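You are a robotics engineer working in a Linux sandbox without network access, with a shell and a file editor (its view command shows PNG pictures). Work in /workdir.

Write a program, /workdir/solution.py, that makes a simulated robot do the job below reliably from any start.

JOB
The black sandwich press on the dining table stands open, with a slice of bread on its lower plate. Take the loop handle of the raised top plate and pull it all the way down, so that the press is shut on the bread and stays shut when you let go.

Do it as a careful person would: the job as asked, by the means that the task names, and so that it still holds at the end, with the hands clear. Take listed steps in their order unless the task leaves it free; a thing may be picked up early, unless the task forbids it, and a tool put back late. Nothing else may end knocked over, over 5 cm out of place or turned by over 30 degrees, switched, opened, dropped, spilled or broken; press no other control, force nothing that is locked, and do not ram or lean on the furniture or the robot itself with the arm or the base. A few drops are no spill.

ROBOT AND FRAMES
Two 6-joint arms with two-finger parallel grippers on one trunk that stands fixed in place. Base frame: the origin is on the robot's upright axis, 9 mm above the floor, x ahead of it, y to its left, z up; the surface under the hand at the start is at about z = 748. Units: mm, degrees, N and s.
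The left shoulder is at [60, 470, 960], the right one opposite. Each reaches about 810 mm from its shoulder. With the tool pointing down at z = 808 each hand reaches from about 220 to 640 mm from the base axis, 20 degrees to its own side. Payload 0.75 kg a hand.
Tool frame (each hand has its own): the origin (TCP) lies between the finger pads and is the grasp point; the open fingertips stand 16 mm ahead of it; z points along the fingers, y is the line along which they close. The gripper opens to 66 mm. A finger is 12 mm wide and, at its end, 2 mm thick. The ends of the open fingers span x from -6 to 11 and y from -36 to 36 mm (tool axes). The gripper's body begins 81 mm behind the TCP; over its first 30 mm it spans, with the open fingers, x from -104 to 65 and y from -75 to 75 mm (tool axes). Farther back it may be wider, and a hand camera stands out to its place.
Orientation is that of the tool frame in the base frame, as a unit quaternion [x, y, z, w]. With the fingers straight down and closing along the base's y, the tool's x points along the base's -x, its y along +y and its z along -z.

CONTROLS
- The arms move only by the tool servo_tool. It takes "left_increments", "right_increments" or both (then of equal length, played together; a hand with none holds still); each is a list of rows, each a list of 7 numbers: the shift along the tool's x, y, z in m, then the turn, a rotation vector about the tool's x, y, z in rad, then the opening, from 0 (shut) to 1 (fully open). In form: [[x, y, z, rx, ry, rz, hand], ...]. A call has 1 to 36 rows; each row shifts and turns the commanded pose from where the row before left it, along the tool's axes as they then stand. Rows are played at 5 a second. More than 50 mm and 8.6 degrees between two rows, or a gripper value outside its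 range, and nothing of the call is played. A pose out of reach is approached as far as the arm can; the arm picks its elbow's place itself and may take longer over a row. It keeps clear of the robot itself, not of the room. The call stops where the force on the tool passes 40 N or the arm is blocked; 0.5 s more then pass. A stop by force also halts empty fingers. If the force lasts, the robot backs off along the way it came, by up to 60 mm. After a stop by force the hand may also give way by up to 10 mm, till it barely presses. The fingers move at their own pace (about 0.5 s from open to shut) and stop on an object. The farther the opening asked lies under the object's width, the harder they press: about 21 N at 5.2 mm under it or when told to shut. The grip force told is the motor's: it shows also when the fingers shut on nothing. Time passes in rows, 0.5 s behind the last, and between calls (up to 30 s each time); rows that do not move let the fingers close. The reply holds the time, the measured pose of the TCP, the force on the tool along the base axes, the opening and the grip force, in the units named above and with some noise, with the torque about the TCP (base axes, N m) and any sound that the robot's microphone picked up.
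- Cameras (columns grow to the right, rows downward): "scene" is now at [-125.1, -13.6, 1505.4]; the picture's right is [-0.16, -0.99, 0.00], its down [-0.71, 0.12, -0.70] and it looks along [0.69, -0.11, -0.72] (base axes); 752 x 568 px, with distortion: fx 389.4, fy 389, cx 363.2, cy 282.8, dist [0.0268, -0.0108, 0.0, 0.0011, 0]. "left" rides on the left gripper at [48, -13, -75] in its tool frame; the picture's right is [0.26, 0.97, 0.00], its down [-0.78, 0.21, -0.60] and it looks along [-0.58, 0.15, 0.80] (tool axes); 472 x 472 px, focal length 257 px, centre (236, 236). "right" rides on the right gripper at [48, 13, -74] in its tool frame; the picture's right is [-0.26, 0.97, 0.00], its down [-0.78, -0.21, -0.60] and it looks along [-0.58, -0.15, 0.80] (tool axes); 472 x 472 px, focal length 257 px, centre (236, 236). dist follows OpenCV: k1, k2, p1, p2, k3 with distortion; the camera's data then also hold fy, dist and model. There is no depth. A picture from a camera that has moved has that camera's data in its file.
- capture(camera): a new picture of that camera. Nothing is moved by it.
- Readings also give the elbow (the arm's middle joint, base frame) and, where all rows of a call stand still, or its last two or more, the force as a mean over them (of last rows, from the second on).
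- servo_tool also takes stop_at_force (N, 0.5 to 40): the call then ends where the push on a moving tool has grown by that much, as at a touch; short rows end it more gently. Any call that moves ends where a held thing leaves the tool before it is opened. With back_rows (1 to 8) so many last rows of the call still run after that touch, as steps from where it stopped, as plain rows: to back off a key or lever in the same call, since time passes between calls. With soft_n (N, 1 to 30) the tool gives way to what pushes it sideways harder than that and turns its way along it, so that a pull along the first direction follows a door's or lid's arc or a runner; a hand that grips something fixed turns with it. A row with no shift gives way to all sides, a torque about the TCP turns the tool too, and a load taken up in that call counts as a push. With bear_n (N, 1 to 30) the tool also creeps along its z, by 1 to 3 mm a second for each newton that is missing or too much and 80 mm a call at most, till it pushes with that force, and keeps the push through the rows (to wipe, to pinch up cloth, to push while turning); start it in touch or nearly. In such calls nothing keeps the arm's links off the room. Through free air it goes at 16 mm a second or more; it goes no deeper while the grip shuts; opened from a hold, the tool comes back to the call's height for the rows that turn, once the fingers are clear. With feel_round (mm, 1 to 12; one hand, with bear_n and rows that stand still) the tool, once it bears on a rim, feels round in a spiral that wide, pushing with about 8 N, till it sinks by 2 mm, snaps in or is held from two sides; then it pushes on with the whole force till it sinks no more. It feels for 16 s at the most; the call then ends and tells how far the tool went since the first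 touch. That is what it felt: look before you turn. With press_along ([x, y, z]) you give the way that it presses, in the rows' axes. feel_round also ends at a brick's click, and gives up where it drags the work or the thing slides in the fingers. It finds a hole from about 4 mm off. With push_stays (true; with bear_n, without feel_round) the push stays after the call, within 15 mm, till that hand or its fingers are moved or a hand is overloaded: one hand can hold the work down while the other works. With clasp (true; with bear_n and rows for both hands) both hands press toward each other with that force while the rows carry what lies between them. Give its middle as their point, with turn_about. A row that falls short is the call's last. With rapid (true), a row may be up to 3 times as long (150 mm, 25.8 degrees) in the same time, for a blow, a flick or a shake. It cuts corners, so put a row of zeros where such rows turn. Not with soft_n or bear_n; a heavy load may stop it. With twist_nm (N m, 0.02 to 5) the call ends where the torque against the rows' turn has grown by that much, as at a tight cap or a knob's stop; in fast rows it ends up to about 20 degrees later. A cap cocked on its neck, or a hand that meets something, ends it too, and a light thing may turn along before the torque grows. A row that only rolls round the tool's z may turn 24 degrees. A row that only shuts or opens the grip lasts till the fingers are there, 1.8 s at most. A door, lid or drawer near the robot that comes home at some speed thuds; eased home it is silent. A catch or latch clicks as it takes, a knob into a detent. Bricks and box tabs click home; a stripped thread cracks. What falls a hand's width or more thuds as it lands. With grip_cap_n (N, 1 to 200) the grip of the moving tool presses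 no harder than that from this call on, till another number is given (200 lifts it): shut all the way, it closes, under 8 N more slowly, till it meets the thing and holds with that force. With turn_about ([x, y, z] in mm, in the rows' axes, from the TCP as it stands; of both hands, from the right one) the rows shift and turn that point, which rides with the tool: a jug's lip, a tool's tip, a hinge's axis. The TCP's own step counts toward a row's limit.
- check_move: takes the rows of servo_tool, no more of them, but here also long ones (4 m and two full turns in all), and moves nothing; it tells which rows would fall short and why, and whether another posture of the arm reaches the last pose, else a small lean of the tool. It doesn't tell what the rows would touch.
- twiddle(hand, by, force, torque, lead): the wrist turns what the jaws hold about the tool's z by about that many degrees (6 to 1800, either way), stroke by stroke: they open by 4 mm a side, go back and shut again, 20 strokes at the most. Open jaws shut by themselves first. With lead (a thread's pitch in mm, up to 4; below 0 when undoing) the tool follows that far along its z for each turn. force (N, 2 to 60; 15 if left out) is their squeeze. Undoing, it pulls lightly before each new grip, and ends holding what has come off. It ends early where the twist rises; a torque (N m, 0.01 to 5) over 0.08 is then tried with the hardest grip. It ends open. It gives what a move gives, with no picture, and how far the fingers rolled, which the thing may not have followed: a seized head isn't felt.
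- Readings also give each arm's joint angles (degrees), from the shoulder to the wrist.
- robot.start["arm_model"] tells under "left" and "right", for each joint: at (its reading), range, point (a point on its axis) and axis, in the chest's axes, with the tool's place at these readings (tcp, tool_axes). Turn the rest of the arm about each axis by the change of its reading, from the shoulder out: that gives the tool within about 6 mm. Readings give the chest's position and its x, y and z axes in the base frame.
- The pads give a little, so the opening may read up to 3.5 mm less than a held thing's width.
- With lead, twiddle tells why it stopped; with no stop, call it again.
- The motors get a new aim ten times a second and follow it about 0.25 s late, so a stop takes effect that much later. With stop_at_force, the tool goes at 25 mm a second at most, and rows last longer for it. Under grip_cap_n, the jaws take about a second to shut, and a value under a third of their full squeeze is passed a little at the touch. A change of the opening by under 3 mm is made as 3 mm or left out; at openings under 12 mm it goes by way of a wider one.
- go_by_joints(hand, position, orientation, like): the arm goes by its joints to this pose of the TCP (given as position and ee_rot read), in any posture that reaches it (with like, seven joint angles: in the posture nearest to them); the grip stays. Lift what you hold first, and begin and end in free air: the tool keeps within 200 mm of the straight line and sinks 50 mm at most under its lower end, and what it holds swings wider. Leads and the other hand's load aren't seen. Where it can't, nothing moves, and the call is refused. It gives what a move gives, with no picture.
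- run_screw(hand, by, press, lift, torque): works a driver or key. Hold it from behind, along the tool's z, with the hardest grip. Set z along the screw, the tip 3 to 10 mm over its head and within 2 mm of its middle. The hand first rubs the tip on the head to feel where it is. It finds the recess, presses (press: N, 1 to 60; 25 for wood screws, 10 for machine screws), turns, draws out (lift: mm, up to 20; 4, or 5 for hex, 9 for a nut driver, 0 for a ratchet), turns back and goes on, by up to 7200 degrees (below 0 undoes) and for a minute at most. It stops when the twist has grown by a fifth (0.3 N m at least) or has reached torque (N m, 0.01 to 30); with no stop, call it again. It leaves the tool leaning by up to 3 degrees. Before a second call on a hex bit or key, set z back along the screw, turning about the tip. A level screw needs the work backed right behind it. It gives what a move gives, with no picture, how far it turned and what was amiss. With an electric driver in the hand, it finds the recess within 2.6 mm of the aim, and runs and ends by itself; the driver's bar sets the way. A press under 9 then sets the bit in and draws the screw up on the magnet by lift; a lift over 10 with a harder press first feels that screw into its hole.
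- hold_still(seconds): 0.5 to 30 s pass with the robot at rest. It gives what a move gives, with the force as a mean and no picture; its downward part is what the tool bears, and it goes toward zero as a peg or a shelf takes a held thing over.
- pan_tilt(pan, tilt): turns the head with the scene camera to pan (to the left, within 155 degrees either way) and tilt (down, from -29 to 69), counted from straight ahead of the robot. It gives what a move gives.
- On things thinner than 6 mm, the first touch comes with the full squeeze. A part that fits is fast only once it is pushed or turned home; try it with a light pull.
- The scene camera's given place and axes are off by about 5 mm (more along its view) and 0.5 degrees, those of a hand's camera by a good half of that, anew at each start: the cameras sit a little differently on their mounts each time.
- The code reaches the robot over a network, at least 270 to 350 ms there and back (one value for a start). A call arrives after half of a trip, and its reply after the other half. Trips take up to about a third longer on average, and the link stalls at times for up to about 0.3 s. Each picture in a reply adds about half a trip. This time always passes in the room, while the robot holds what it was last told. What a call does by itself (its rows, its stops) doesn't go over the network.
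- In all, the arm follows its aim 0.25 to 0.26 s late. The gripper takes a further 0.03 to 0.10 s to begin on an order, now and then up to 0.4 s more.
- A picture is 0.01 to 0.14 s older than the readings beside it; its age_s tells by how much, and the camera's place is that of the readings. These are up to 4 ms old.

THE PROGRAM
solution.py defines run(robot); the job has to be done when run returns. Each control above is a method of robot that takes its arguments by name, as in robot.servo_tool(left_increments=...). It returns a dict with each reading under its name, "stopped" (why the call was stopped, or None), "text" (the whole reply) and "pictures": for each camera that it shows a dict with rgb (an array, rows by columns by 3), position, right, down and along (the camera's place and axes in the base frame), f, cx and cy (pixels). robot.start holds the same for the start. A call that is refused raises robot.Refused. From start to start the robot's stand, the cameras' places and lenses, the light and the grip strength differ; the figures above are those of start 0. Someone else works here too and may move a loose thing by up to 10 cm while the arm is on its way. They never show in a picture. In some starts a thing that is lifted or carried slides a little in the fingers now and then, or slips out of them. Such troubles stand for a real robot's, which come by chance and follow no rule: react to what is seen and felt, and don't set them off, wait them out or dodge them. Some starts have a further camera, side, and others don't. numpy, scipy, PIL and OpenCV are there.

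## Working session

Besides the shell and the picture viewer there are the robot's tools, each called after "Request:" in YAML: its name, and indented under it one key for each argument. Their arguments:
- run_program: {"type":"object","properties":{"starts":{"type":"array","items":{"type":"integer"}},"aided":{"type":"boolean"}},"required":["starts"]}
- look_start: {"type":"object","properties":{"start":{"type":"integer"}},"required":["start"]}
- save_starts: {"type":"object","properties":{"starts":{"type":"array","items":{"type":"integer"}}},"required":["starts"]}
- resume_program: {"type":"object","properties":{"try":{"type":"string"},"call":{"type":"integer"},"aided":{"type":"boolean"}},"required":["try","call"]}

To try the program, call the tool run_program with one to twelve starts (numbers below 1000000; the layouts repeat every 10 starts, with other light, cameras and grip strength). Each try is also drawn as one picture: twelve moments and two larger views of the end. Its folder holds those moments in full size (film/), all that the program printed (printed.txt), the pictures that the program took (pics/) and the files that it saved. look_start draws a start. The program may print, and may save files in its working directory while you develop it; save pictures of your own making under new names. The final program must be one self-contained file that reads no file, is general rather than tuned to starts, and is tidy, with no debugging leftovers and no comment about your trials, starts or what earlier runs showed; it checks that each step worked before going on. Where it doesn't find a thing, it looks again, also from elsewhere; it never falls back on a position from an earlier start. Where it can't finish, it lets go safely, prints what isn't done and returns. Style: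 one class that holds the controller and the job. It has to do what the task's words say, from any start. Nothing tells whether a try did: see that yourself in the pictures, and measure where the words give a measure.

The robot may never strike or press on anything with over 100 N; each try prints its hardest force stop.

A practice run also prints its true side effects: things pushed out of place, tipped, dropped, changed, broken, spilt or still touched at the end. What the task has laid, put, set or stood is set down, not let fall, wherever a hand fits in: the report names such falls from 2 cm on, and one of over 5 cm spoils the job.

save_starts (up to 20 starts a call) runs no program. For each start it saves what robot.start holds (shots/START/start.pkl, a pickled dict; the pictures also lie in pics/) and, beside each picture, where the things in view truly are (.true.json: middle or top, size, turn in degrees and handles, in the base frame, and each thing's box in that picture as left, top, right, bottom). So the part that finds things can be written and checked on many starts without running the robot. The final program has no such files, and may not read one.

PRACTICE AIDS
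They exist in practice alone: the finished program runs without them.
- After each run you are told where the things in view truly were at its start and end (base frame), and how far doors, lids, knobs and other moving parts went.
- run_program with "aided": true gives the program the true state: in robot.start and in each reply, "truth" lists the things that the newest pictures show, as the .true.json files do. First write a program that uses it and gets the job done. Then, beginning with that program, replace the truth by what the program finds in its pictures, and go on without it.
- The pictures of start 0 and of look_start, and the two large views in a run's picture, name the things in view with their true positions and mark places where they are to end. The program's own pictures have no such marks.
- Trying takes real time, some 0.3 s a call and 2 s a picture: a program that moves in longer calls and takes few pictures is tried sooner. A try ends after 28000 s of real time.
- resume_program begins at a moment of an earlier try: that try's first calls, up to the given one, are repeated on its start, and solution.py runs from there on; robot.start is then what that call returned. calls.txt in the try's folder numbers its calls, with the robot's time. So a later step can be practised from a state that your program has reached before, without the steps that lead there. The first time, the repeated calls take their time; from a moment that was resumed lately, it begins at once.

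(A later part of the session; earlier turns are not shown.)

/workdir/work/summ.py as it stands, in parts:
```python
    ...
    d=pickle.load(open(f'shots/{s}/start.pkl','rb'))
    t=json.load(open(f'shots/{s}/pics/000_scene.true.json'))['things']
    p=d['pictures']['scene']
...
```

View /workdir/work/m3.png

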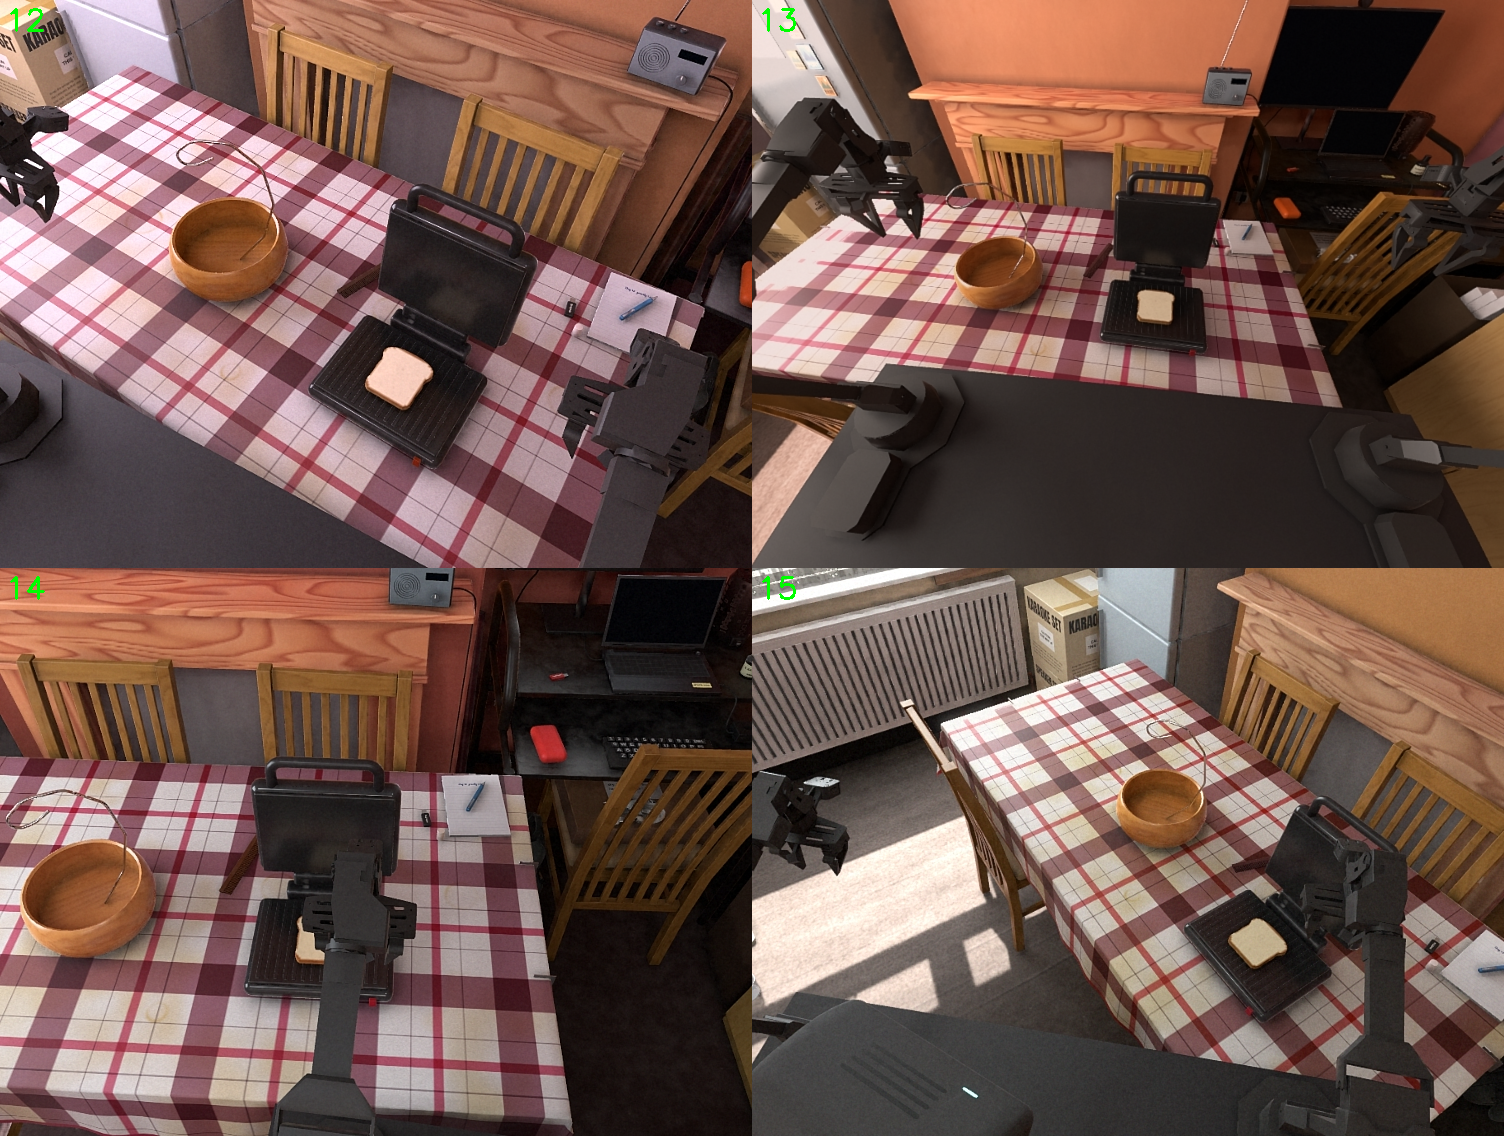

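View /workdir/work/m4.png

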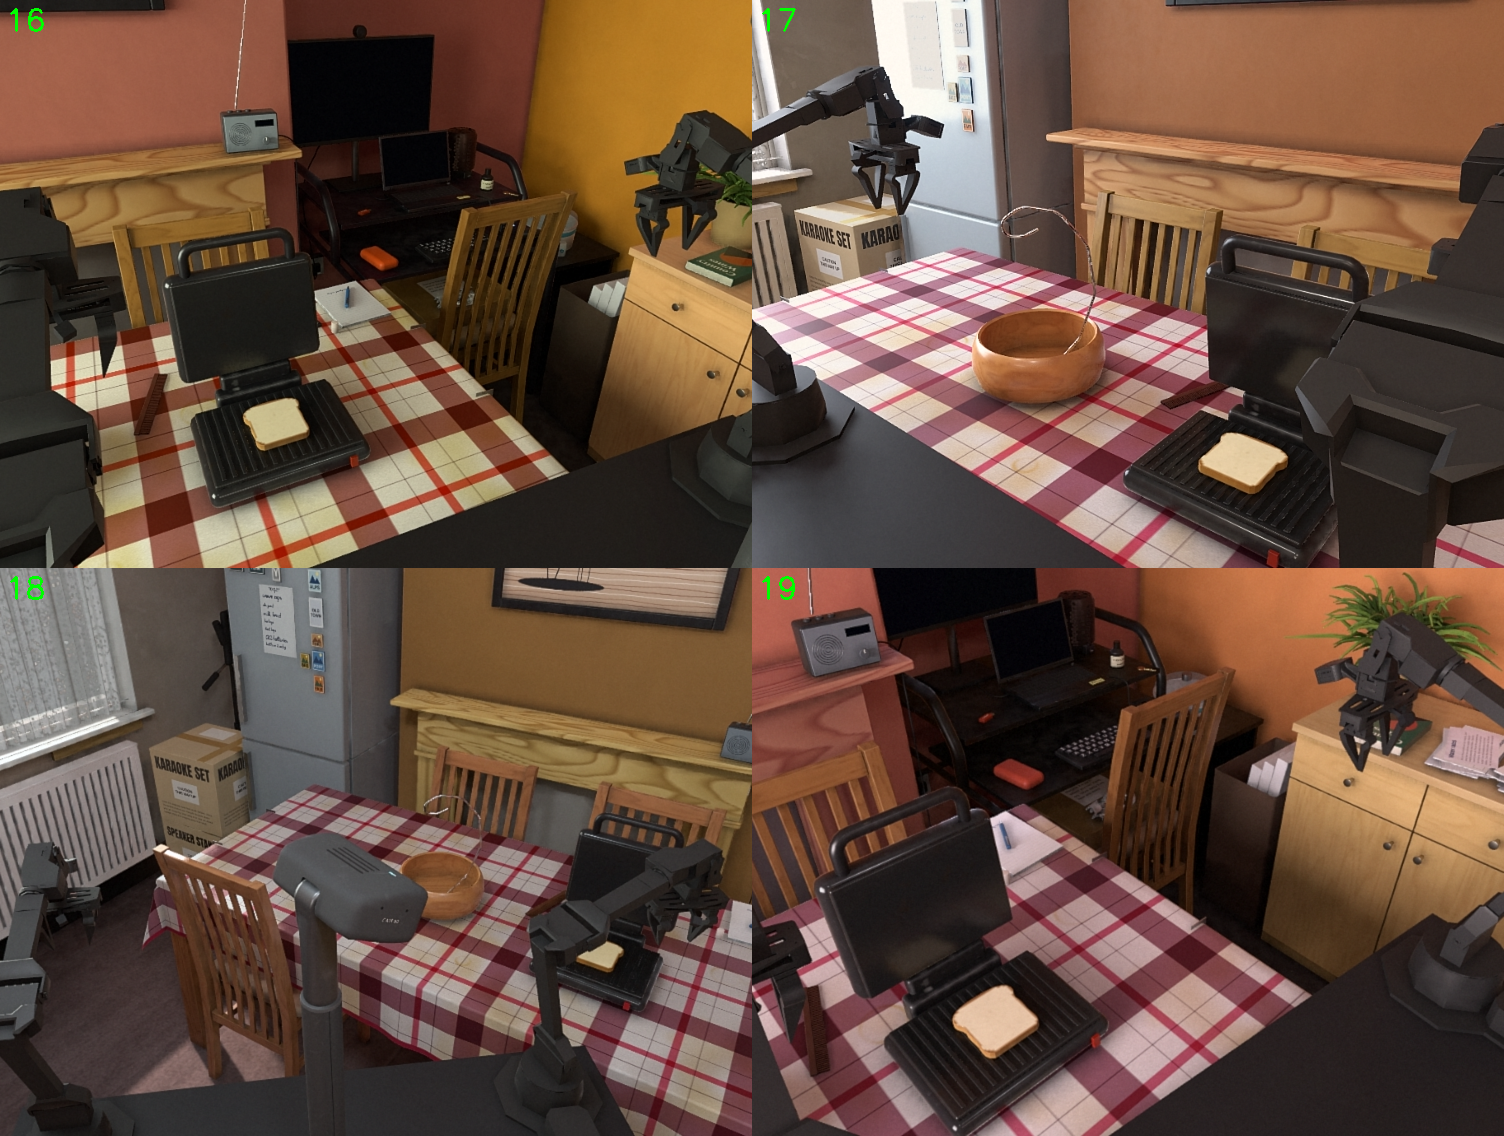

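View /workdir/work/sides.png

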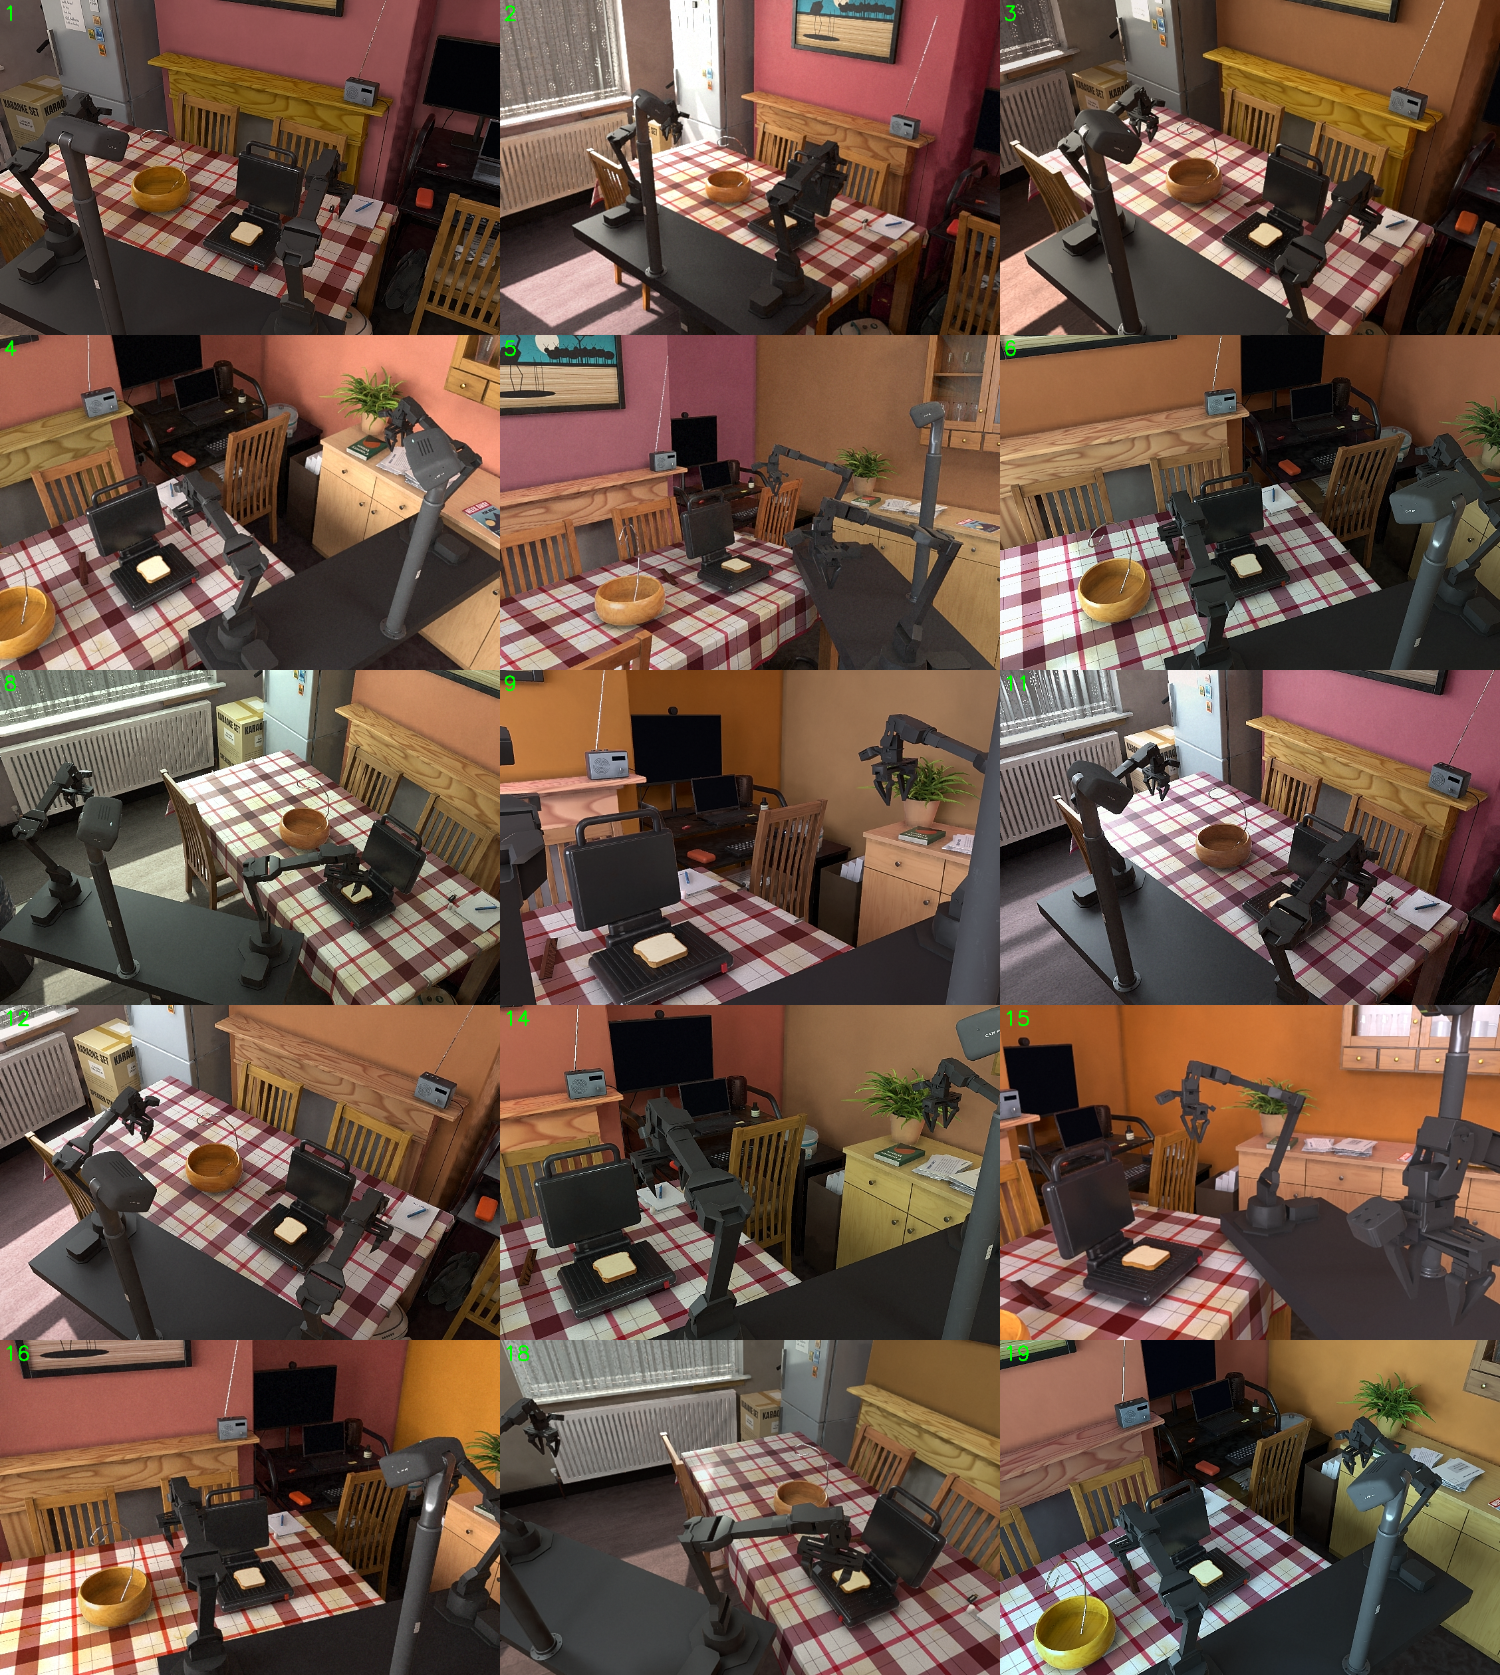

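```bash
cd /workdir; cat > work/zoom.py <<'E'
import pickle,json,numpy as np,cv2
def crop(s,c,box,k):
    d=pickle.load(open(f'shots/{s}/start.pkl','rb'))
    im=d['pictures'][c]['rgb'][:,:,::-1]
    x0,y0,x1,y1=box
    im=(255*(im[y0:y1,x0:x1]/255.)**0.6).astype(np.uint8)
    return cv2.resize(im,(750,900),interpolation=cv2.INTER_CUBIC)
cv2.imwrite('work/z.png',np.hstack([crop(19,'scene',(60,200,366,568),2),crop(15,'side',(40,180,310,504),2)]))
E
python3 work/zoom.py
```

```text
(no output)
```

View /workdir/work/z.png

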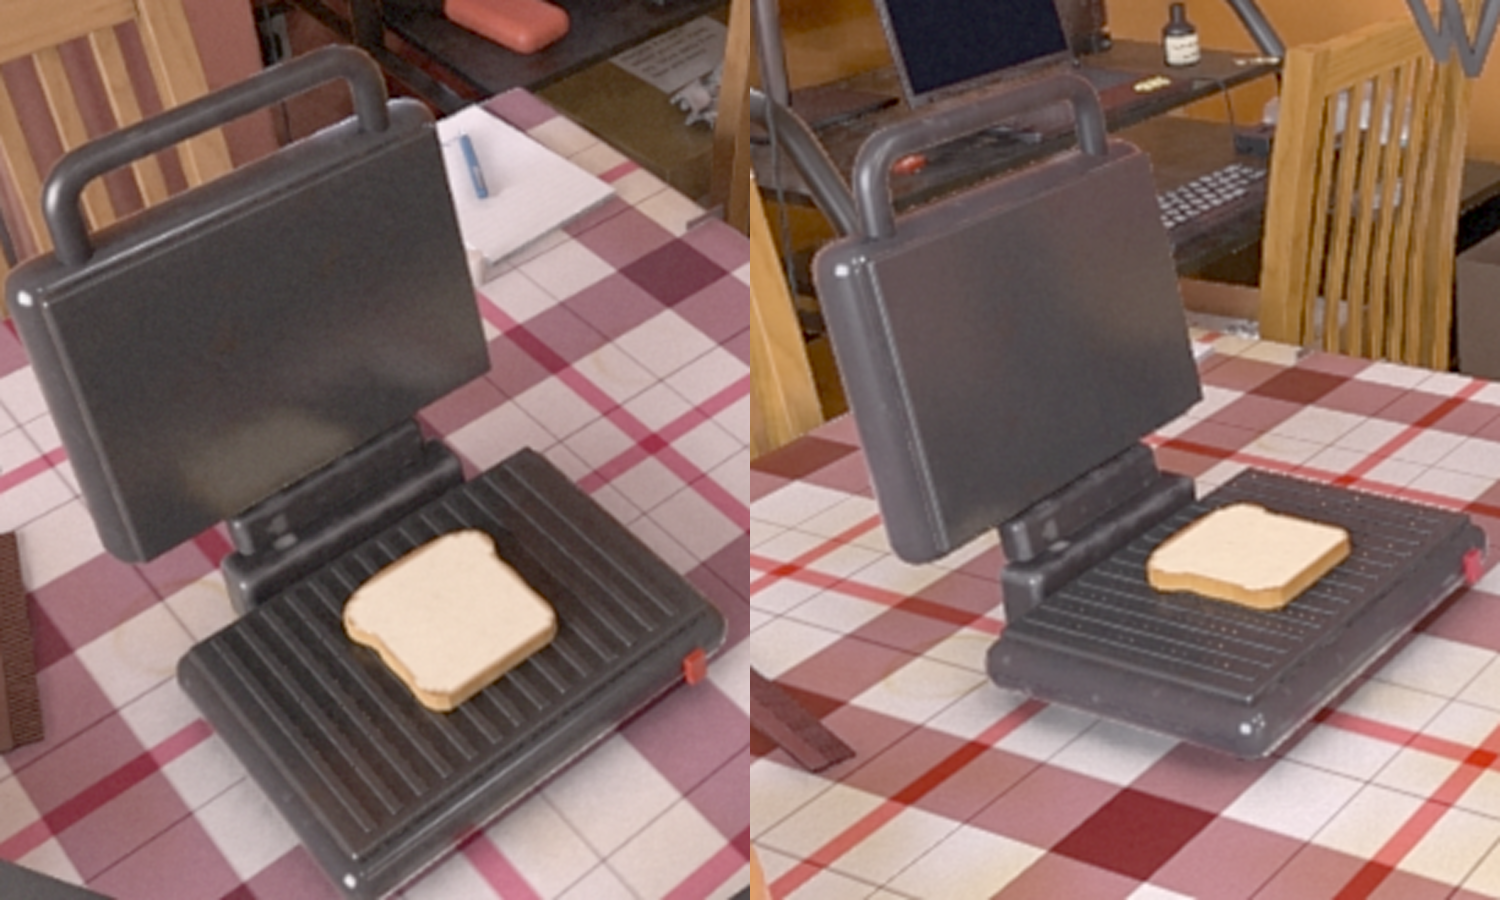

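```bash
cd /workdir; cat > work/lib.py <<'E'
import pickle,json,numpy as np,cv2
def load(s):
    d=pickle.load(open(f'/workdir/shots/{s}/start.pkl','rb'))
    t=None
    for c in d['pictures']:
        for x in json.load(open(f'/workdir/shots/{s}/pics/000_{c}.true.json'))['things']:
            if x['name']=='sandwich press plate': t=x
    return d,t
def project(p,P):
    q=(np.asarray(P,float)-np.asarray(p['position']))@np.array([p['right'],p['down'],p['along']]).T
    x=q[...,0]/q[...,2];y=q[...,1]/q[...,2]
    if p.get('dist') is not None:
        k1,k2,p1,p2,k3=p['dist'];r=x*x+y*y;g=1+r*(k1+r*(k2+r*k3))
        x,y=x*g+2*p1*x*y+p2*(r+2*x*x),y*g+p1*(r+2*y*y)+2*p2*x*y
    return np.stack([p['f']*x+p['cx'],p.get('fy',p['f'])*y+p['cy']],-1)
def frames(t):
    a=np.array(t['axis']);a/=np.linalg.norm(a)
    back=np.cross(a,[0,0,1.]);up=np.array([0,0,1.])
    B=np.stack([-back,-a,up],1)  # x front, y, z up
    th=np.radians(t['now']);c,s=np.cos(th),np.sin(th)
    L=B@np.array([[c,0,-s],[0,1,0],[s,0,c]])
    return np.array(t['pivot']),B,L
E
cat > work/rect.py <<'E'
import sys;sys.path.insert(0,'work')
from lib import *
def rect(s,cam,which,h):
    d,t=load(s);o,B,L=frames(t);R=L if which=='L' else B
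    xs=np.arange(330,-50,-0.8);ys=np.arange(-190,190,0.8)
    X,Y=np.meshgrid(xs,ys,indexing='ij')
    P=o+np.stack([X,Y,X*0+h],-1)@R.T
    uv=project(d['pictures'][cam],P).astype(np.float32)
    im=cv2.remap(d['pictures'][cam]['rgb'][:,:,::-1].copy(),uv[...,0],uv[...,1],cv2.INTER_CUBIC)
    im=(255*(im/255.)**0.6).astype(np.uint8)
    for v in range(-50,331,50):
        r=int((330-v)/0.8);cv2.line(im,(0,r),(im.shape[1],r),(0,255,0),1);cv2.putText(im,str(v),(0,r-2),0,0.4,(0,255,255),1)
    for v in range(-150,151,50):
        r=int((v+190)/0.8);cv2.line(im,(r,0),(r,im.shape[0]),(0,255,0),1)
    return im
for s in (0,4,5,7):
    d,t=load(s);o,B,L=frames(t);print((np.array(t['handles'][0])-o)@L,(np.array(t['centre'])-o)@L)
    for x in json.load(open(f'shots/{s}/pics/000_scene.true.json'))['things']:
        if x['name'] in('sandwich press switch','slice of bread','sandwich press'): print(x,(np.array(x['centre'])-o)@B)
cv2.imwrite('work/z.png',np.vstack([np.hstack([rect(s,'scene','L',14) for s in (0,16,19)]),np.hstack([rect(s,'scene','B',-14) for s in (0,12,19)])]))
E
python3 work/rect.py
```

```text
[301.057081     1.05573291  14.30102812] [140.80958536   0.94617572  21.13682623]
[3.01026998e+02 2.79108278e-01 1.41304177e+01] [140.79371915  -0.39872611  21.04684453]
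{'name': 'sandwich press switch', 'centre': [405.0, 463.0, 790.0], 'handles': [[403.0, 463.0, 783.0]], 'moves': 'turns', 'axis': [0.08, -1.0, 0.0], 'pivot': [407.0, 463.0, 790.0], 'now': -7.0, 'shut_open': [-7.0, 7.0], 'box': [265, 423, 273, 433]} [255.50369219 108.97184625 -43.        ]
{'name': 'slice of bread', 'centre': [516.0, 582.0, 827.0], 'corners': [[565.0, 535.0, 830.0], [561.0, 633.0, 827.0], [459.0, 621.0, 831.0], [468.0, 532.0, 823.0]], 'top_z': 833.0, 'box': [166, 376, 227, 431]} [135.36751483  -0.79745222  -6.        ]
{'name': 'sandwich press', 'centre': [534.0, 583.0, 795.0], 'size': [300.0, 263.0, 67.0], 'yaw': -86.0, 'tilt': 0, 'foot_top_z': [762.0, 829.0], 'box': [119, 345, 282, 487]} [117.34509459  -0.3588535  -38.        ]
[3.00969141e+02 2.70473744e-01 1.38022929e+01] [140.82215319   0.58101767  21.20810197]
{'name': 'sandwich press switch', 'centre': [319.0, -399.0, 784.0], 'handles': [[317.0, -397.0, 777.0]], 'moves': 'turns', 'axis': [-0.74, -0.67, 0.0], 'pivot': [320.0, -400.0, 784.0], 'now': -7.0, 'shut_open': [-7.0, 7.0], 'box': [394, 408, 400, 418]} [255.12686336 108.95083108 -43.        ]
{'name': 'slice of bread', 'centre': [480.0, -414.0, 821.0], 'corners': [[473.0, -482.0, 824.0], [548.0, -419.0, 821.0], [476.0, -346.0, 825.0], [412.0, -407.0, 817.0]], 'top_z': 827.0, 'box': [298, 377, 357, 419]} [135.94811774  -0.33057902  -6.        ]
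{'name': 'sandwich press', 'centre': [492.0, -428.0, 790.0], 'size': [300.0, 263.0, 67.0], 'yaw': -138.0, 'tilt': 0, 'foot_top_z': [756.0, 823.0], 'box': [250, 356, 405, 467]} [117.51583297   0.17029828 -37.        ]
[3.01046513e+02 1.29941539e-01 1.45938446e+01] [1.41357897e+02 2.99865091e-02 2.16320175e+01]
{'name': 'sandwich press switch', 'centre': [356.0, -247.0, 780.0], 'handles': [[354.0, -247.0, 773.0]], 'moves': 'turns', 'axis': [0.03, -1.0, 0.0], 'pivot': [358.0, -247.0, 780.0], 'now': -7.0, 'shut_open': [-7.0, 7.0], 'box': [530, 557, 543, 576]} [254.39554775 109.42077173 -43.        ]
```

View /workdir/work/z.png

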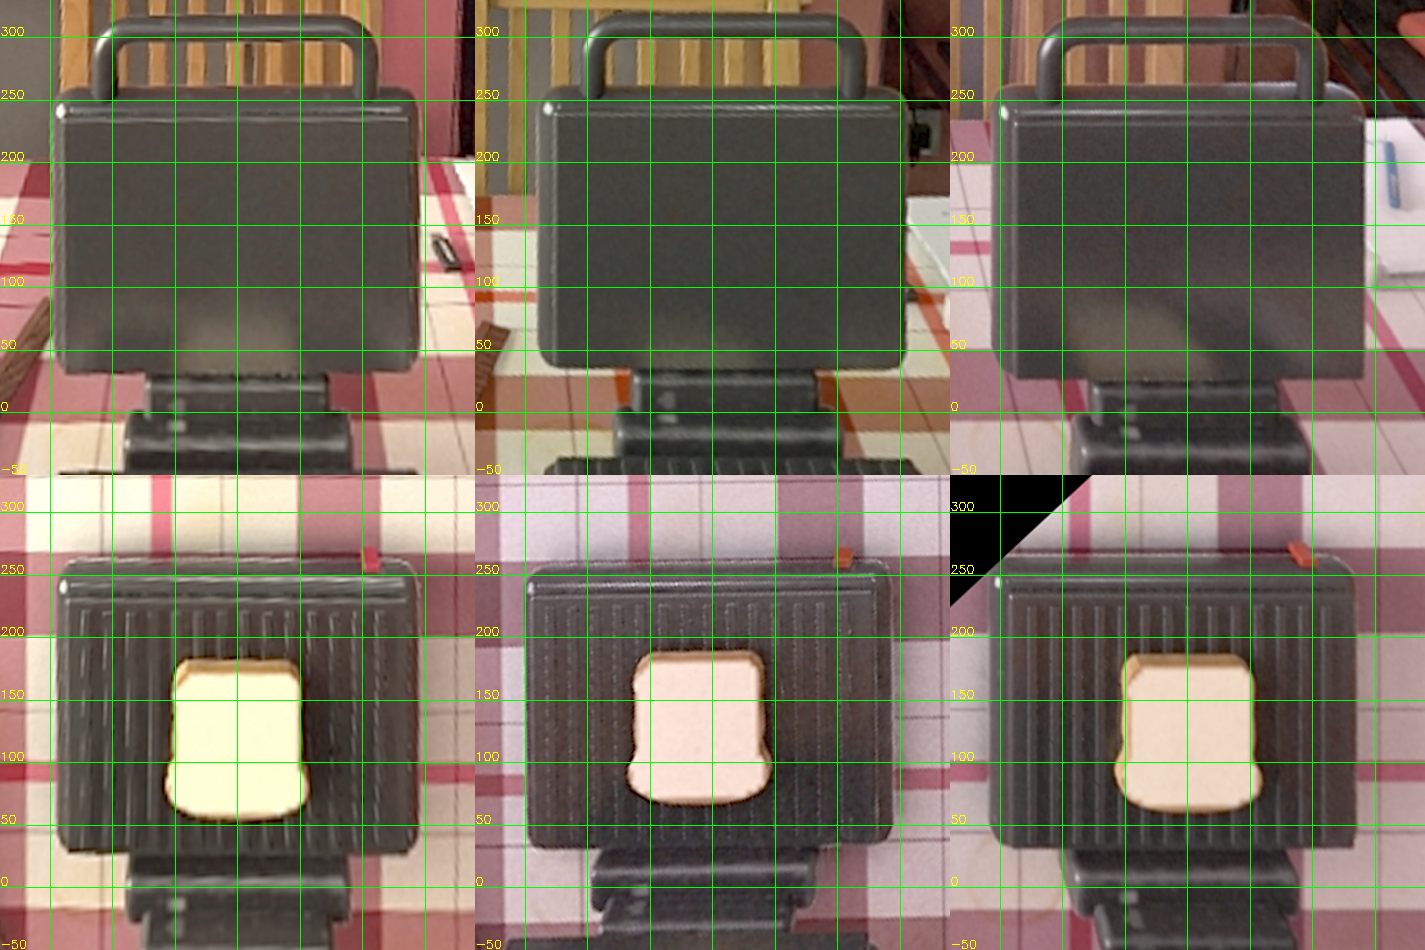

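```bash
cd /workdir; cat > work/kin.py <<'E'
import numpy as np
from scipy.spatial.transform import Rotation as Rot
class Arm:
    def __init__(s,start,hand):
        m=start['arm_model'][hand]
        s.at=np.array(m['at']);s.rng=np.array(m['range']);s.pt=np.array(m['point'])+start['chest position'];s.ax=np.array(m['axis'])
        s.tcp=np.array(m['tcp'])+start['chest position'];s.R=np.array(m['tool_axes']).T
        s.R=Rot.from_matrix(s.R).as_matrix()
    def fk(s,q):
        R=np.eye(3);t=np.zeros(3);pts=[];axs=[]
        for i in range(7):
            pts.append(R@s.pt[i]+t);axs.append(R@s.ax[i])
            r=Rot.from_rotvec(s.ax[i]*np.radians(q[i]-s.at[i])).as_matrix()
            t=t+R@(s.pt[i]-r@s.pt[i]);R=R@r
        return R@s.tcp+t,R@s.R,np.array(pts),np.array(axs)
    def ik(s,p,R,q):
        q=np.array(q,float)
        for _ in range(60):
            a,A,pts,axs=s.fk(q)
            e=np.r_[p-a,200*Rot.from_matrix(R@A.T).as_rotvec()]
            if np.linalg.norm(e)<0.3:break
            J=np.vstack([np.cross(axs,a-pts).T,200*axs.T])
            d=np.degrees(J.T@np.linalg.solve(J@J.T+100*np.eye(6),e))
            q=np.clip(q+d*min(1,15/np.abs(d).max()),s.rng[:,0],s.rng[:,1])
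        return q,np.linalg.norm(e)
E
cat > work/plan0.py <<'E'
import sys;sys.path.insert(0,'work')
from lib import *;from kin import *
np.set_printoptions(precision=0,suppress=True,linewidth=200)
def pose(o,B,ang,pitch,skew,roll,lat=0):
    th=np.radians(ang);c,s=np.cos(th),np.sin(th)
    p=o+B@np.array([303*c-14*s,lat,303*s+14*c])
    ph=np.radians(pitch);k=np.radians(skew)
    z=B@np.array([-np.cos(ph)*np.cos(k),np.sin(k),-np.sin(ph)*np.cos(k)])
    y=roll*B@np.array([-np.sin(ph),0,np.cos(ph)])
    return p,np.stack([np.cross(y,z),y,z],1)
for s in range(10):
    d,t=load(s);o,B,L=frames(t)
    hand='left' if o[1]>0 else 'right';A=Arm(d,hand)
    sh=A.pt[1]
    nat=np.degrees(np.arcsin(((np.array(t['handles'][0])-sh)@B[:,1])/np.linalg.norm(np.array(t['handles'][0])-sh)))
    print(s,hand,'natural skew',round(nat))
    for sk in (0,np.clip(nat,-15,15)):
        print('  wrist dist',[round(np.linalg.norm(p-200*R[:,2]-sh)) for p,R in [pose(o,B,t['now'],ph,sk,1) for ph in (0,10,20,30,40)]])
    for roll in (1,-1):
        q=A.at;out=[]
        for ang,ph in ((t['now'],15),(70,30),(40,50),(0,70)):
            p,R=pose(o,B,ang,ph,np.clip(nat,-15,15),roll);q,e=A.ik(p,R,q);out.append((q[[0,1,3,4,5,6]],round(e)))
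        print('  ',roll,*[f'{a} {b}' for a,b in out])
E
python3 work/plan0.py
```

```text
0 right natural skew -38
  wrist dist [571, 583, 600, 621, 645]
  wrist dist [537, 549, 566, 588, 612]
   1 [ 43.  34.  57. -67.  34. 165.] 0 [ 56.  16.  80. -55.  48. 168.] 0 [ 67.  10.  94. -40.  53. 175.] 0 [ 70.  23. 109. -29.  32. 175.] 36
   -1 [ 43.  34.  57. -67.  34. -15.] 0 [ 56.  16.  79. -55.  48. -12.] 0 [ 67.  10.  94. -40.  53.  -5.] 0 [ 70.  23. 109. -29.  32.   6.] 0
1 right natural skew -33
  wrist dist [553, 566, 584, 606, 632]
  wrist dist [524, 536, 555, 577, 603]
   1 [ 37.  31.  63. -66.  28. 164.] 0 [ 50.  11.  87. -54.  41. 164.] 0 [ 61.   4. 102. -39.  47. 170.] 0 [ 64.  18. 118. -29.  26. 175.] 19
   -1 [ 37.  31.  63. -66.  28. -16.] 0 [ 50.  11.  87. -54.  41. -16.] 0 [ 61.   4. 102. -39.  47. -10.] 0 [ 64.  18. 118. -29.  26.   1.] 0
2 right natural skew -32
  wrist dist [560, 572, 590, 613, 639]
  wrist dist [531, 544, 563, 585, 611]
   1 [ 33.  33.  60. -62.  26. 159.] 0 [ 45.  11.  86. -51.  39. 161.] 0 [ 56.   3. 103. -37.  45. 166.] 0 [ 60.  17. 118. -27.  25. 175.] 2
   -1 [ 33.  33.  59. -62.  26. -21.] 0 [ 45.  11.  86. -51.  39. -19.] 0 [ 56.   3. 102. -37.  45. -14.] 0 [ 60.  17. 118. -27.  25.  -4.] 0
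3 right natural skew -37
  wrist dist [582, 595, 612, 634, 658]
  wrist dist [550, 562, 580, 602, 627]
   1 [ 43.  37.  50. -60.  34. 157.] 0 [ 56.  17.  76. -52.  47. 163.] 0 [ 67.  10.  92. -38.  52. 171.] 0 [ 70.  22. 108. -26.  32. 175.] 17
   -1 [ 43.  37.  50. -60.  34. -23.] 0 [ 56.  17.  76. -52.  47. -17.] 0 [ 67.  10.  92. -38.  53.  -9.] 0 [ 70.  22. 108. -27.  32.  -0.] 0
4 left natural skew -6
  wrist dist [501, 516, 538, 566, 597]
  wrist dist [499, 514, 536, 564, 595]
   1 [-11.  24.  71.  -1.   9. -91.] 0 [-14.  -3. 101.   4.  22. -98.] 0 [ -17.  -18.  122.    3.   36. -101.] 0 [-18.  -4. 143.  -5.  19. -98.] 0
   -1 [-11.  24.  71.   1.   9.  88.] 0 [-14.  -3. 101.   4.  22.  81.] 0 [-17. -18. 122.   3.  36.  78.] 0 [-18.  -4. 143.  -5.  19.  82.] 0
5 right natural skew -37
  wrist dist [455, 470, 490, 513, 539]
  wrist dist [421, 436, 457, 481, 507]
   1 [  1.   8.  96. -86.  33. 175.] 46 [ 20.  -7. 107. -61.  51. 175.] 9 [ 37.  -9. 116. -44.  59. 175.] 43 [ 41.   8. 131. -39.  31. 175.] 114
   -1 [  1.   8.  96. -86.  33.   8.] 0 [ 20.  -7. 107. -61.  51.  -2.] 0 [ 37.  -9. 116. -44.  59.   7.] 0 [ 41.   8. 131. -39.  31.  28.] 0
6 left natural skew 24
  wrist dist [550, 563, 583, 607, 634]
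  wrist dist [530, 543, 563, 587, 614]
   1 [ 27.  33.  60. -46.  17. -38.] 0 [ 36.   8.  90. -40.  28. -34.] 0 [ 46.  -3. 110. -28.  37. -31.] 0 [ 49.  12. 127. -17.  17. -27.] 0
   -1 [ 27.  33.  60. -46.  17. 142.] 0 [ 36.   8.  90. -40.  28. 146.] 0 [ 46.  -3. 110. -28.  36. 149.] 0 [ 48.  12. 127. -17.  17. 153.] 0
7 right natural skew -30
  wrist dist [489, 503, 523, 548, 575]
  wrist dist [461, 476, 497, 521, 549]
   1 [ 40.  16.  85. -78.  23. 175.] 8 [ 44.   9.  88. -44.  32. 151.] 0 [ 54.  -1. 107. -31.  40. 155.] 0 [ 57.  13. 124. -21.  20. 161.] 0
   -1 [ 40.  16.  85. -78.  23.  -3.] 0 [ 44.   9.  88. -44.  32. -29.] 0 [ 54.  -1. 107. -31.  40. -25.] 0 [ 57.  13. 124. -21.  20. -19.] 0
8 right natural skew -4
  wrist dist [552, 567, 588, 615, 646]
  wrist dist [552, 566, 588, 614, 645]
   1 [-37.  38.  47.   1.  20.  90.] 0 [-36.   7.  88.  -1.  25.  93.] 0 [-34.  -8. 112.  -1.  36.  95.] 0 [-34.   4. 133.   3.  23.  93.] 0
   -1 [-37.  38.  47.   0.  20. -89.] 0 [-36.   7.  88.  -1.  25. -86.] 0 [-34.  -8. 112.  -1.  36. -85.] 0 [-34.   4. 132.   3.  23. -87.] 0
9 left natural skew 30
  wrist dist [525, 539, 558, 581, 607]
  wrist dist [498, 512, 531, 554, 581]
   1 [ 32.  25.  73. -71.  23. -11.] 0 [ 45.   4.  95. -53.  37. -17.] 0 [ 57.  -3. 110. -38.  45. -12.] 0 [ 60.  12. 126. -32.  22.   1.] 0
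   -1 [ 32.  25.  73. -71.  23. 169.] 0 [ 45.   4.  95. -53.  37. 163.] 0 [ 57.  -3. 110. -38.  45. 168.] 0 [ 60.  12. 126. -31.  22. 175.] 20
```

```bash
cd /workdir; cat > work/exp1.py <<'E'
import pickle
np.set_printoptions(precision=1,suppress=True,linewidth=200)
def run(robot):
    st=robot.start
    t=[x for x in st['truth'] if x['name']=='sandwich press plate'][0] if isinstance(st['truth'],list) else None
    print(str(st['truth'])[:600])
    a=np.array(t['axis']);a/=np.linalg.norm(a)
    back=np.cross(a,[0,0,1.]);B=np.stack([-back,-a,[0,0,1.]],1);o=np.array(t['pivot'])
    hand='left' if o[1]>0 else 'right';roll=1 if hand=='left' else -1
    A=Arm(st,hand);sh=A.pt[1];h=np.array(t['handles'][0])
    sk=np.clip(np.degrees(np.arcsin(((h-sh)@B[:,1])/np.linalg.norm(h-sh))),-12,12)
    def pose(ang,pitch,depth):
        th=np.radians(ang);c,s=np.cos(th),np.sin(th)
        p=o+B@np.array([302*c-14*s,0,302*s+14*c])
        ph=np.radians(pitch);k=np.radians(sk)
        z=B@np.array([-np.cos(ph)*np.cos(k),np.sin(k),-np.sin(ph)*np.cos(k)])
        y=roll*B@np.array([-np.sin(ph),0,np.cos(ph)])
        return p+depth*z,np.stack([np.cross(y,z),y,z],1)
    S={'p':np.array(st[hand+'_position']),'R':Rot.from_quat(st[hand+'_ee_rot']).as_matrix()}
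    log=[]
    def show(r,tag):
        p=np.array(r[hand+'_position']);R=Rot.from_quat(r[hand+'_ee_rot']).as_matrix()
        tt=[(x['now'],x['pivot']) for x in r.get('truth') or [] if x['name']=='sandwich press plate']
        print(tag,'t',r['clock'],'p',p,'err',p-S['p'],'rot',np.degrees(Rot.from_matrix(R@S['R'].T).as_rotvec()),'F',r[hand+'_force'],'T',r[hand+'_torque'],'op',r[hand+'_opening'],r[hand+'_gripper_force'],r['stopped'],tt,list(r.get('pictures',{})),r[hand+'_joint angles'])
        log.append((tag,r))
    def go(poses,g,tag,step=25,turn=6,**kw):
        rows=[]
        for p,R in poses:
            rv=Rot.from_matrix(S['R'].T@R).as_rotvec();d=p-S['p']
            n=int(max(1,np.ceil(np.linalg.norm(d)/step),np.ceil(np.degrees(np.linalg.norm(rv))/turn)))
            for i in range(n):
                rows.append([*(S['R'].T@d/n/1000),*(rv/n),g]);S['R']=S['R']@Rot.from_rotvec(rv/n).as_matrix()
            S['p']=p
        for i in range(0,len(rows),36):
            r=robot.servo_tool(**{hand+'_increments':[[float(v) for v in w] for w in rows[i:i+36]]},**kw)
        show(r,tag);return r
    def cap(*cs):
        for c in cs: show(robot.capture(camera=c),'cap '+c)
    a0=t['now'];p0=20
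    r=go([pose(a0,p0,-200)],1,'far');print(r['text']);cap(hand)
    go([pose(a0,p0,-120)],1,'mid');cap(hand)
    go([pose(a0,p0,-60)],1,'near');cap(hand,'scene')
    go([pose(a0,p0,-25)],.75,'nearer');cap(hand)
    go([pose(a0,p0,10)],.75,'in',step=10);cap(hand)
    r=go([pose(a0,p0,10)],0,'shut');print(r['text']);cap(hand,'scene')
    pit=lambda a:p0+(70-p0)*(1-a/a0)
    angs=np.linspace(a0,0,6)
    for x,y in zip(angs,angs[1:]):
        r=go([pose(a,pit(a),10) for a in np.linspace(x,y,11)[1:]],0,'arc%d'%y);cap(hand,'scene')
    print(r['text'])
    r=go([pose(-2,70,10)],0,'press',step=3);print(r['text']);cap(hand,'scene')
    go([pose(0,70,10)],0,'ease')
    go([pose(0,70,10)],.7,'open');cap(hand)
    go([pose(0,70,-60)],.7,'out');cap(hand)
    go([pose(0,70,-160)],1,'out');cap(hand,'scene')
    pickle.dump(log,open('log.pkl','wb'))
E
cat work/kin.py work/exp1.py > solution.py
```

```text
(no output)
```

Request:
run_program:
  starts: [1]
  aided: true

```text
start 1: the program crashed; ended at 5 s after 2 calls; force stops 0; side effects: none; picture: runs/002_start1/film.png
truly, at the start (base frame, mm): sandwich press plate middle [633.0, -129.0, 954.0], turned to 100.0 degrees (shut 0.0, open 100.0)
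truly, at the end (base frame, mm): sandwich press plate middle [633.0, -129.0, 954.0], turned to 100.0 degrees (shut 0.0, open 100.0); slice of bread middle [453.0, -114.0, 813.0]; sandwich press middle [470.0, -116.0, 782.0], turned -95.0 degrees; sandwich press switch middle [325.0, -214.0, 776.0], turned to -7.0 degrees (shut -7.0, open 7.0)
truly, parts that move: sandwich press plate turns from 0 (shut) to 100 (open) degrees: 100 at the start, 100 to 100 on the way, 100 at the end; sandwich press switch turns from -7 (shut) to 7 (open) degrees: -7 at the start, -7 to -7 on the way, -7 at the end
[{'name': 'sandwich press plate', 'centre': [633.0, -129.0, 954.0], 'handles': [[653.0, -131.0, 1113.0]], 'moves': 'turns', 'axis': [0.08, 1.0, 0.0], 'pivot': [588.0, -125.0, 819.0], 'now': 100.0, 'shut_open': [0.0, 100.0]}]
far t 4.5 p [ 465.2 -158.3 1179.2] err [-2.3 -1.2 -1.7] rot [-0.1  0.5 -0.6] F [-3.4, -4.9, -0.1] T [-0.03, 0.19, -0.29] op 66.0 0.1 None [(100.0, [588.0, -125.0, 819.0])] [] [52.6, 0.3, 0.0, 92.0, -64.6, 47.4, -11.9]
clock: 4.5
left_position: [299.9, 470.3, 1157.3]
left_ee_rot: [0.0, 1.0, -0.001, -0.004]
left_force: [1.5, 0.7, 0.8]
left_torque: [0.1, 0.01, 0.05]
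left_opening: 66.0
left_gripper_force: 0.1
left_joint angles: [-0.2, -19.3, 0.0, 91.0, 0.1, 108.9, -0.2]
left_elbow: [17.0, 470.1, 1263.0]
right_position: [465.2, -158.3, 1179.2]
right_ee_rot: [0.596, -0.563, 0.361, -0.445]
right_force: [-3.4, -4.9, -0.1]
right_torque: [-0.03, 0.19, -0.29]
right_opening: 66.0
right_gripper_force: 0.1
right_joint angles: [52.6, 0.3, 0.0, 92.0, -64.6, 47.4, -11.9]
right_elbow: [97.2, -421.1, 1259.9]
right joints allow a turn about the tool's z of: [180.0, -160.0]
chest position: [0.1, 0.1, 959.8]
chest axes: [[1.0, 0.0, 0.0], [0.0, 1.0, 0.0], [0.0, 0.0, 1.0]]
Traceback (most recent call last):
  File "solution.py", line 65, in run
    r=go([pose(a0,p0,-200)],1,'far');print(r['text']);cap(hand)
                                                      ~~~^^^^^^
  File "solution.py", line 63, in cap
    for c in cs: show(robot.capture(camera=c),'cap '+c)
                 ~~~~^^^^^^^^^^^^^^^^^^^^^^^^^^^^^^^^^^
  File "solution.py", line 47, in show
    p=np.array(r[hand+'_position']);R=Rot.from_quat(r[hand+'_ee_rot']).as_matrix()
               ~^^^^^^^^^^^^^^^^^^
KeyError: 'right_position'
```

```bash
cd /workdir; python3 - <<'E'
s=open('work/exp1.py').read()
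s=s.replace("""        for c in cs: show(robot.capture(camera=c),'cap '+c)""","""        for c in cs:
            r=robot.capture(camera=c);log.append(('cap '+c,r))
            print('   cap',c,[(x['now'],x['pivot'],x['handles']) for x in r.get('truth') or [] if x['name']=='sandwich press plate'],list(r) if len(log)<3 else '')""")
open('work/exp1.py','w').write(s)
E
cat work/kin.py work/exp1.py > solution.py
```

```text
(no output)
```

Request:
run_program:
  starts: [1]
  aided: true

```text
start 1: the program ran to its end; ended at 46 s after 40 calls; force stops 0; side effects: none; picture: runs/003_start1/film.png
truly, at the start (base frame, mm): sandwich press plate middle [633.0, -129.0, 954.0], turned to 100.0 degrees (shut 0.0, open 100.0)
truly, at the end (base frame, mm): sandwich press plate middle [442.0, -118.0, 844.0], turned to 1.1 degrees (shut 0.0, open 100.0); sandwich press switch middle [324.0, -224.0, 776.0], turned to -7.0 degrees (shut -7.0, open 7.0); slice of bread middle [447.0, -118.0, 812.0]; sandwich press middle [465.0, -118.0, 782.0], turned -92.0 degrees
truly, parts that move: sandwich press plate turns from 0 (shut) to 100 (open) degrees: 100 at the start, 0.8 to 100 on the way, 1.1 at the end; sandwich press switch turns from -7 (shut) to 7 (open) degrees: -7 at the start, -7 to -7 on the way, -7 at the end
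, -30.8, 29.6, 1.2]
right_elbow: [131.0, -325.9, 1220.0]
right joints allow a turn about the tool's z of: [170.0, -170.0]
chest position: [0.2, 0.1, 959.8]
chest axes: [[1.0, 0.0, -0.0001], [0.0, 1.0, 0.0], [0.0001, 0.0, 1.0]]
press t 37.3 p [ 297.5 -103.7  816.1] err [ 7.3 -4.6  2.8] rot [-0.6 -0.9 -0.4] F [3.1, -3.0, 9.9] T [-0.2, -0.09, -0.04] op 14.7 32.4 None [(0.9, [582.0, -123.0, 819.0])] [] [63.7, 21.5, 0.0, 115.2, -32.5, 28.3, 3.1]
clock: 37.3
left_position: [299.9, 470.3, 1157.3]
left_ee_rot: [0.0, 1.0, -0.001, -0.004]
left_force: [0.3, 0.3, 0.5]
left_torque: [0.11, 0.0, 0.04]
left_opening: 66.0
left_gripper_force: 0.0
left_joint angles: [-0.2, -19.3, 0.0, 91.0, 0.1, 108.9, -0.2]
left_elbow: [17.0, 470.1, 1263.0]
right_position: [297.5, -103.7, 816.1]
right_ee_rot: [-0.676, 0.708, -0.067, 0.195]
right_force: [3.1, -3.0, 9.9]
right_torque: [-0.2, -0.09, -0.04]
right_opening: 14.7
right_gripper_force: 32.4
right_joint angles: [63.7, 21.5, 0.0, 115.2, -32.5, 28.3, 3.1]
right_elbow: [133.1, -322.0, 1216.9]
right joints allow a turn about the tool's z of: [170.0, -180.0]
chest position: [0.1, -0.0, 959.8]
chest axes: [[1.0, 0.0, 0.0], [0.0, 1.0, 0.0001], [0.0, -0.0001, 1.0]]
   cap right [(0.8, [582.0, -123.0, 819.0], [[281.0, -112.0, 838.0]])] 
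   cap scene [(0.8, [582.0, -123.0, 819.0], [[281.0, -112.0, 838.0]])] 
ease t 39.3 p [ 297.  -103.8  816.2] err [ 6.5 -4.7 -7.6] rot [-0.8 -0.5 -0.5] F [5.3, 0.0, -4.8] T [0.21, -0.1, 0.08] op 14.7 31.9 None [(0.9, [582.0, -123.0, 819.0])] [] [63.7, 21.6, 0.0, 115.0, -31.5, 28.7, 2.3]
open t 40.6 p [ 291.5 -104.2  814.8] err [ 1.  -5.1 -9. ] rot [-1.6  0.  -0.1] F [-1.0, -3.6, -3.7] T [0.31, -0.06, 0.15] op 45.9 0.0 None [(1.1, [582.0, -123.0, 819.0])] [] [64.3, 21.6, 0.0, 115.0, -30.3, 29.5, 1.3]
   cap right [(1.1, [582.0, -123.0, 819.0], [[282.0, -112.0, 839.0]])] 
out t 42.5 p [ 269.2 -113.1  875.4] err [  3.2  -1.3 -12.7] rot [-1.7 -0.  -0.1] F [6.1, 12.2, -5.1] T [0.25, -0.1, 0.15] op 45.9 0.2 None [(1.1, [582.0, -123.0, 819.0])] [] [66.9, 11.2, 0.0, 116.3, -25.0, 38.4, -3.0]
   cap right [(1.1, [582.0, -123.0, 819.0], [[282.0, -112.0, 839.0]])] 
out t 44.9 p [ 232.6 -132.9  964.7] err [  1.6  -3.1 -15.4] rot [-2.3  0.1 -0.4] F [-0.5, -1.3, -9.8] T [0.26, -0.1, 0.12] op 65.7 0.0 None [(1.1, [582.0, -123.0, 819.0])] [] [71.6, -2.3, 0.0, 114.3, -20.5, 55.0, -6.1]
   cap right [(1.1, [582.0, -123.0, 819.0], [[282.0, -112.0, 839.0]])] 
   cap scene [(1.1, [582.0, -123.0, 819.0], [[282.0, -112.0, 839.0]])]
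```

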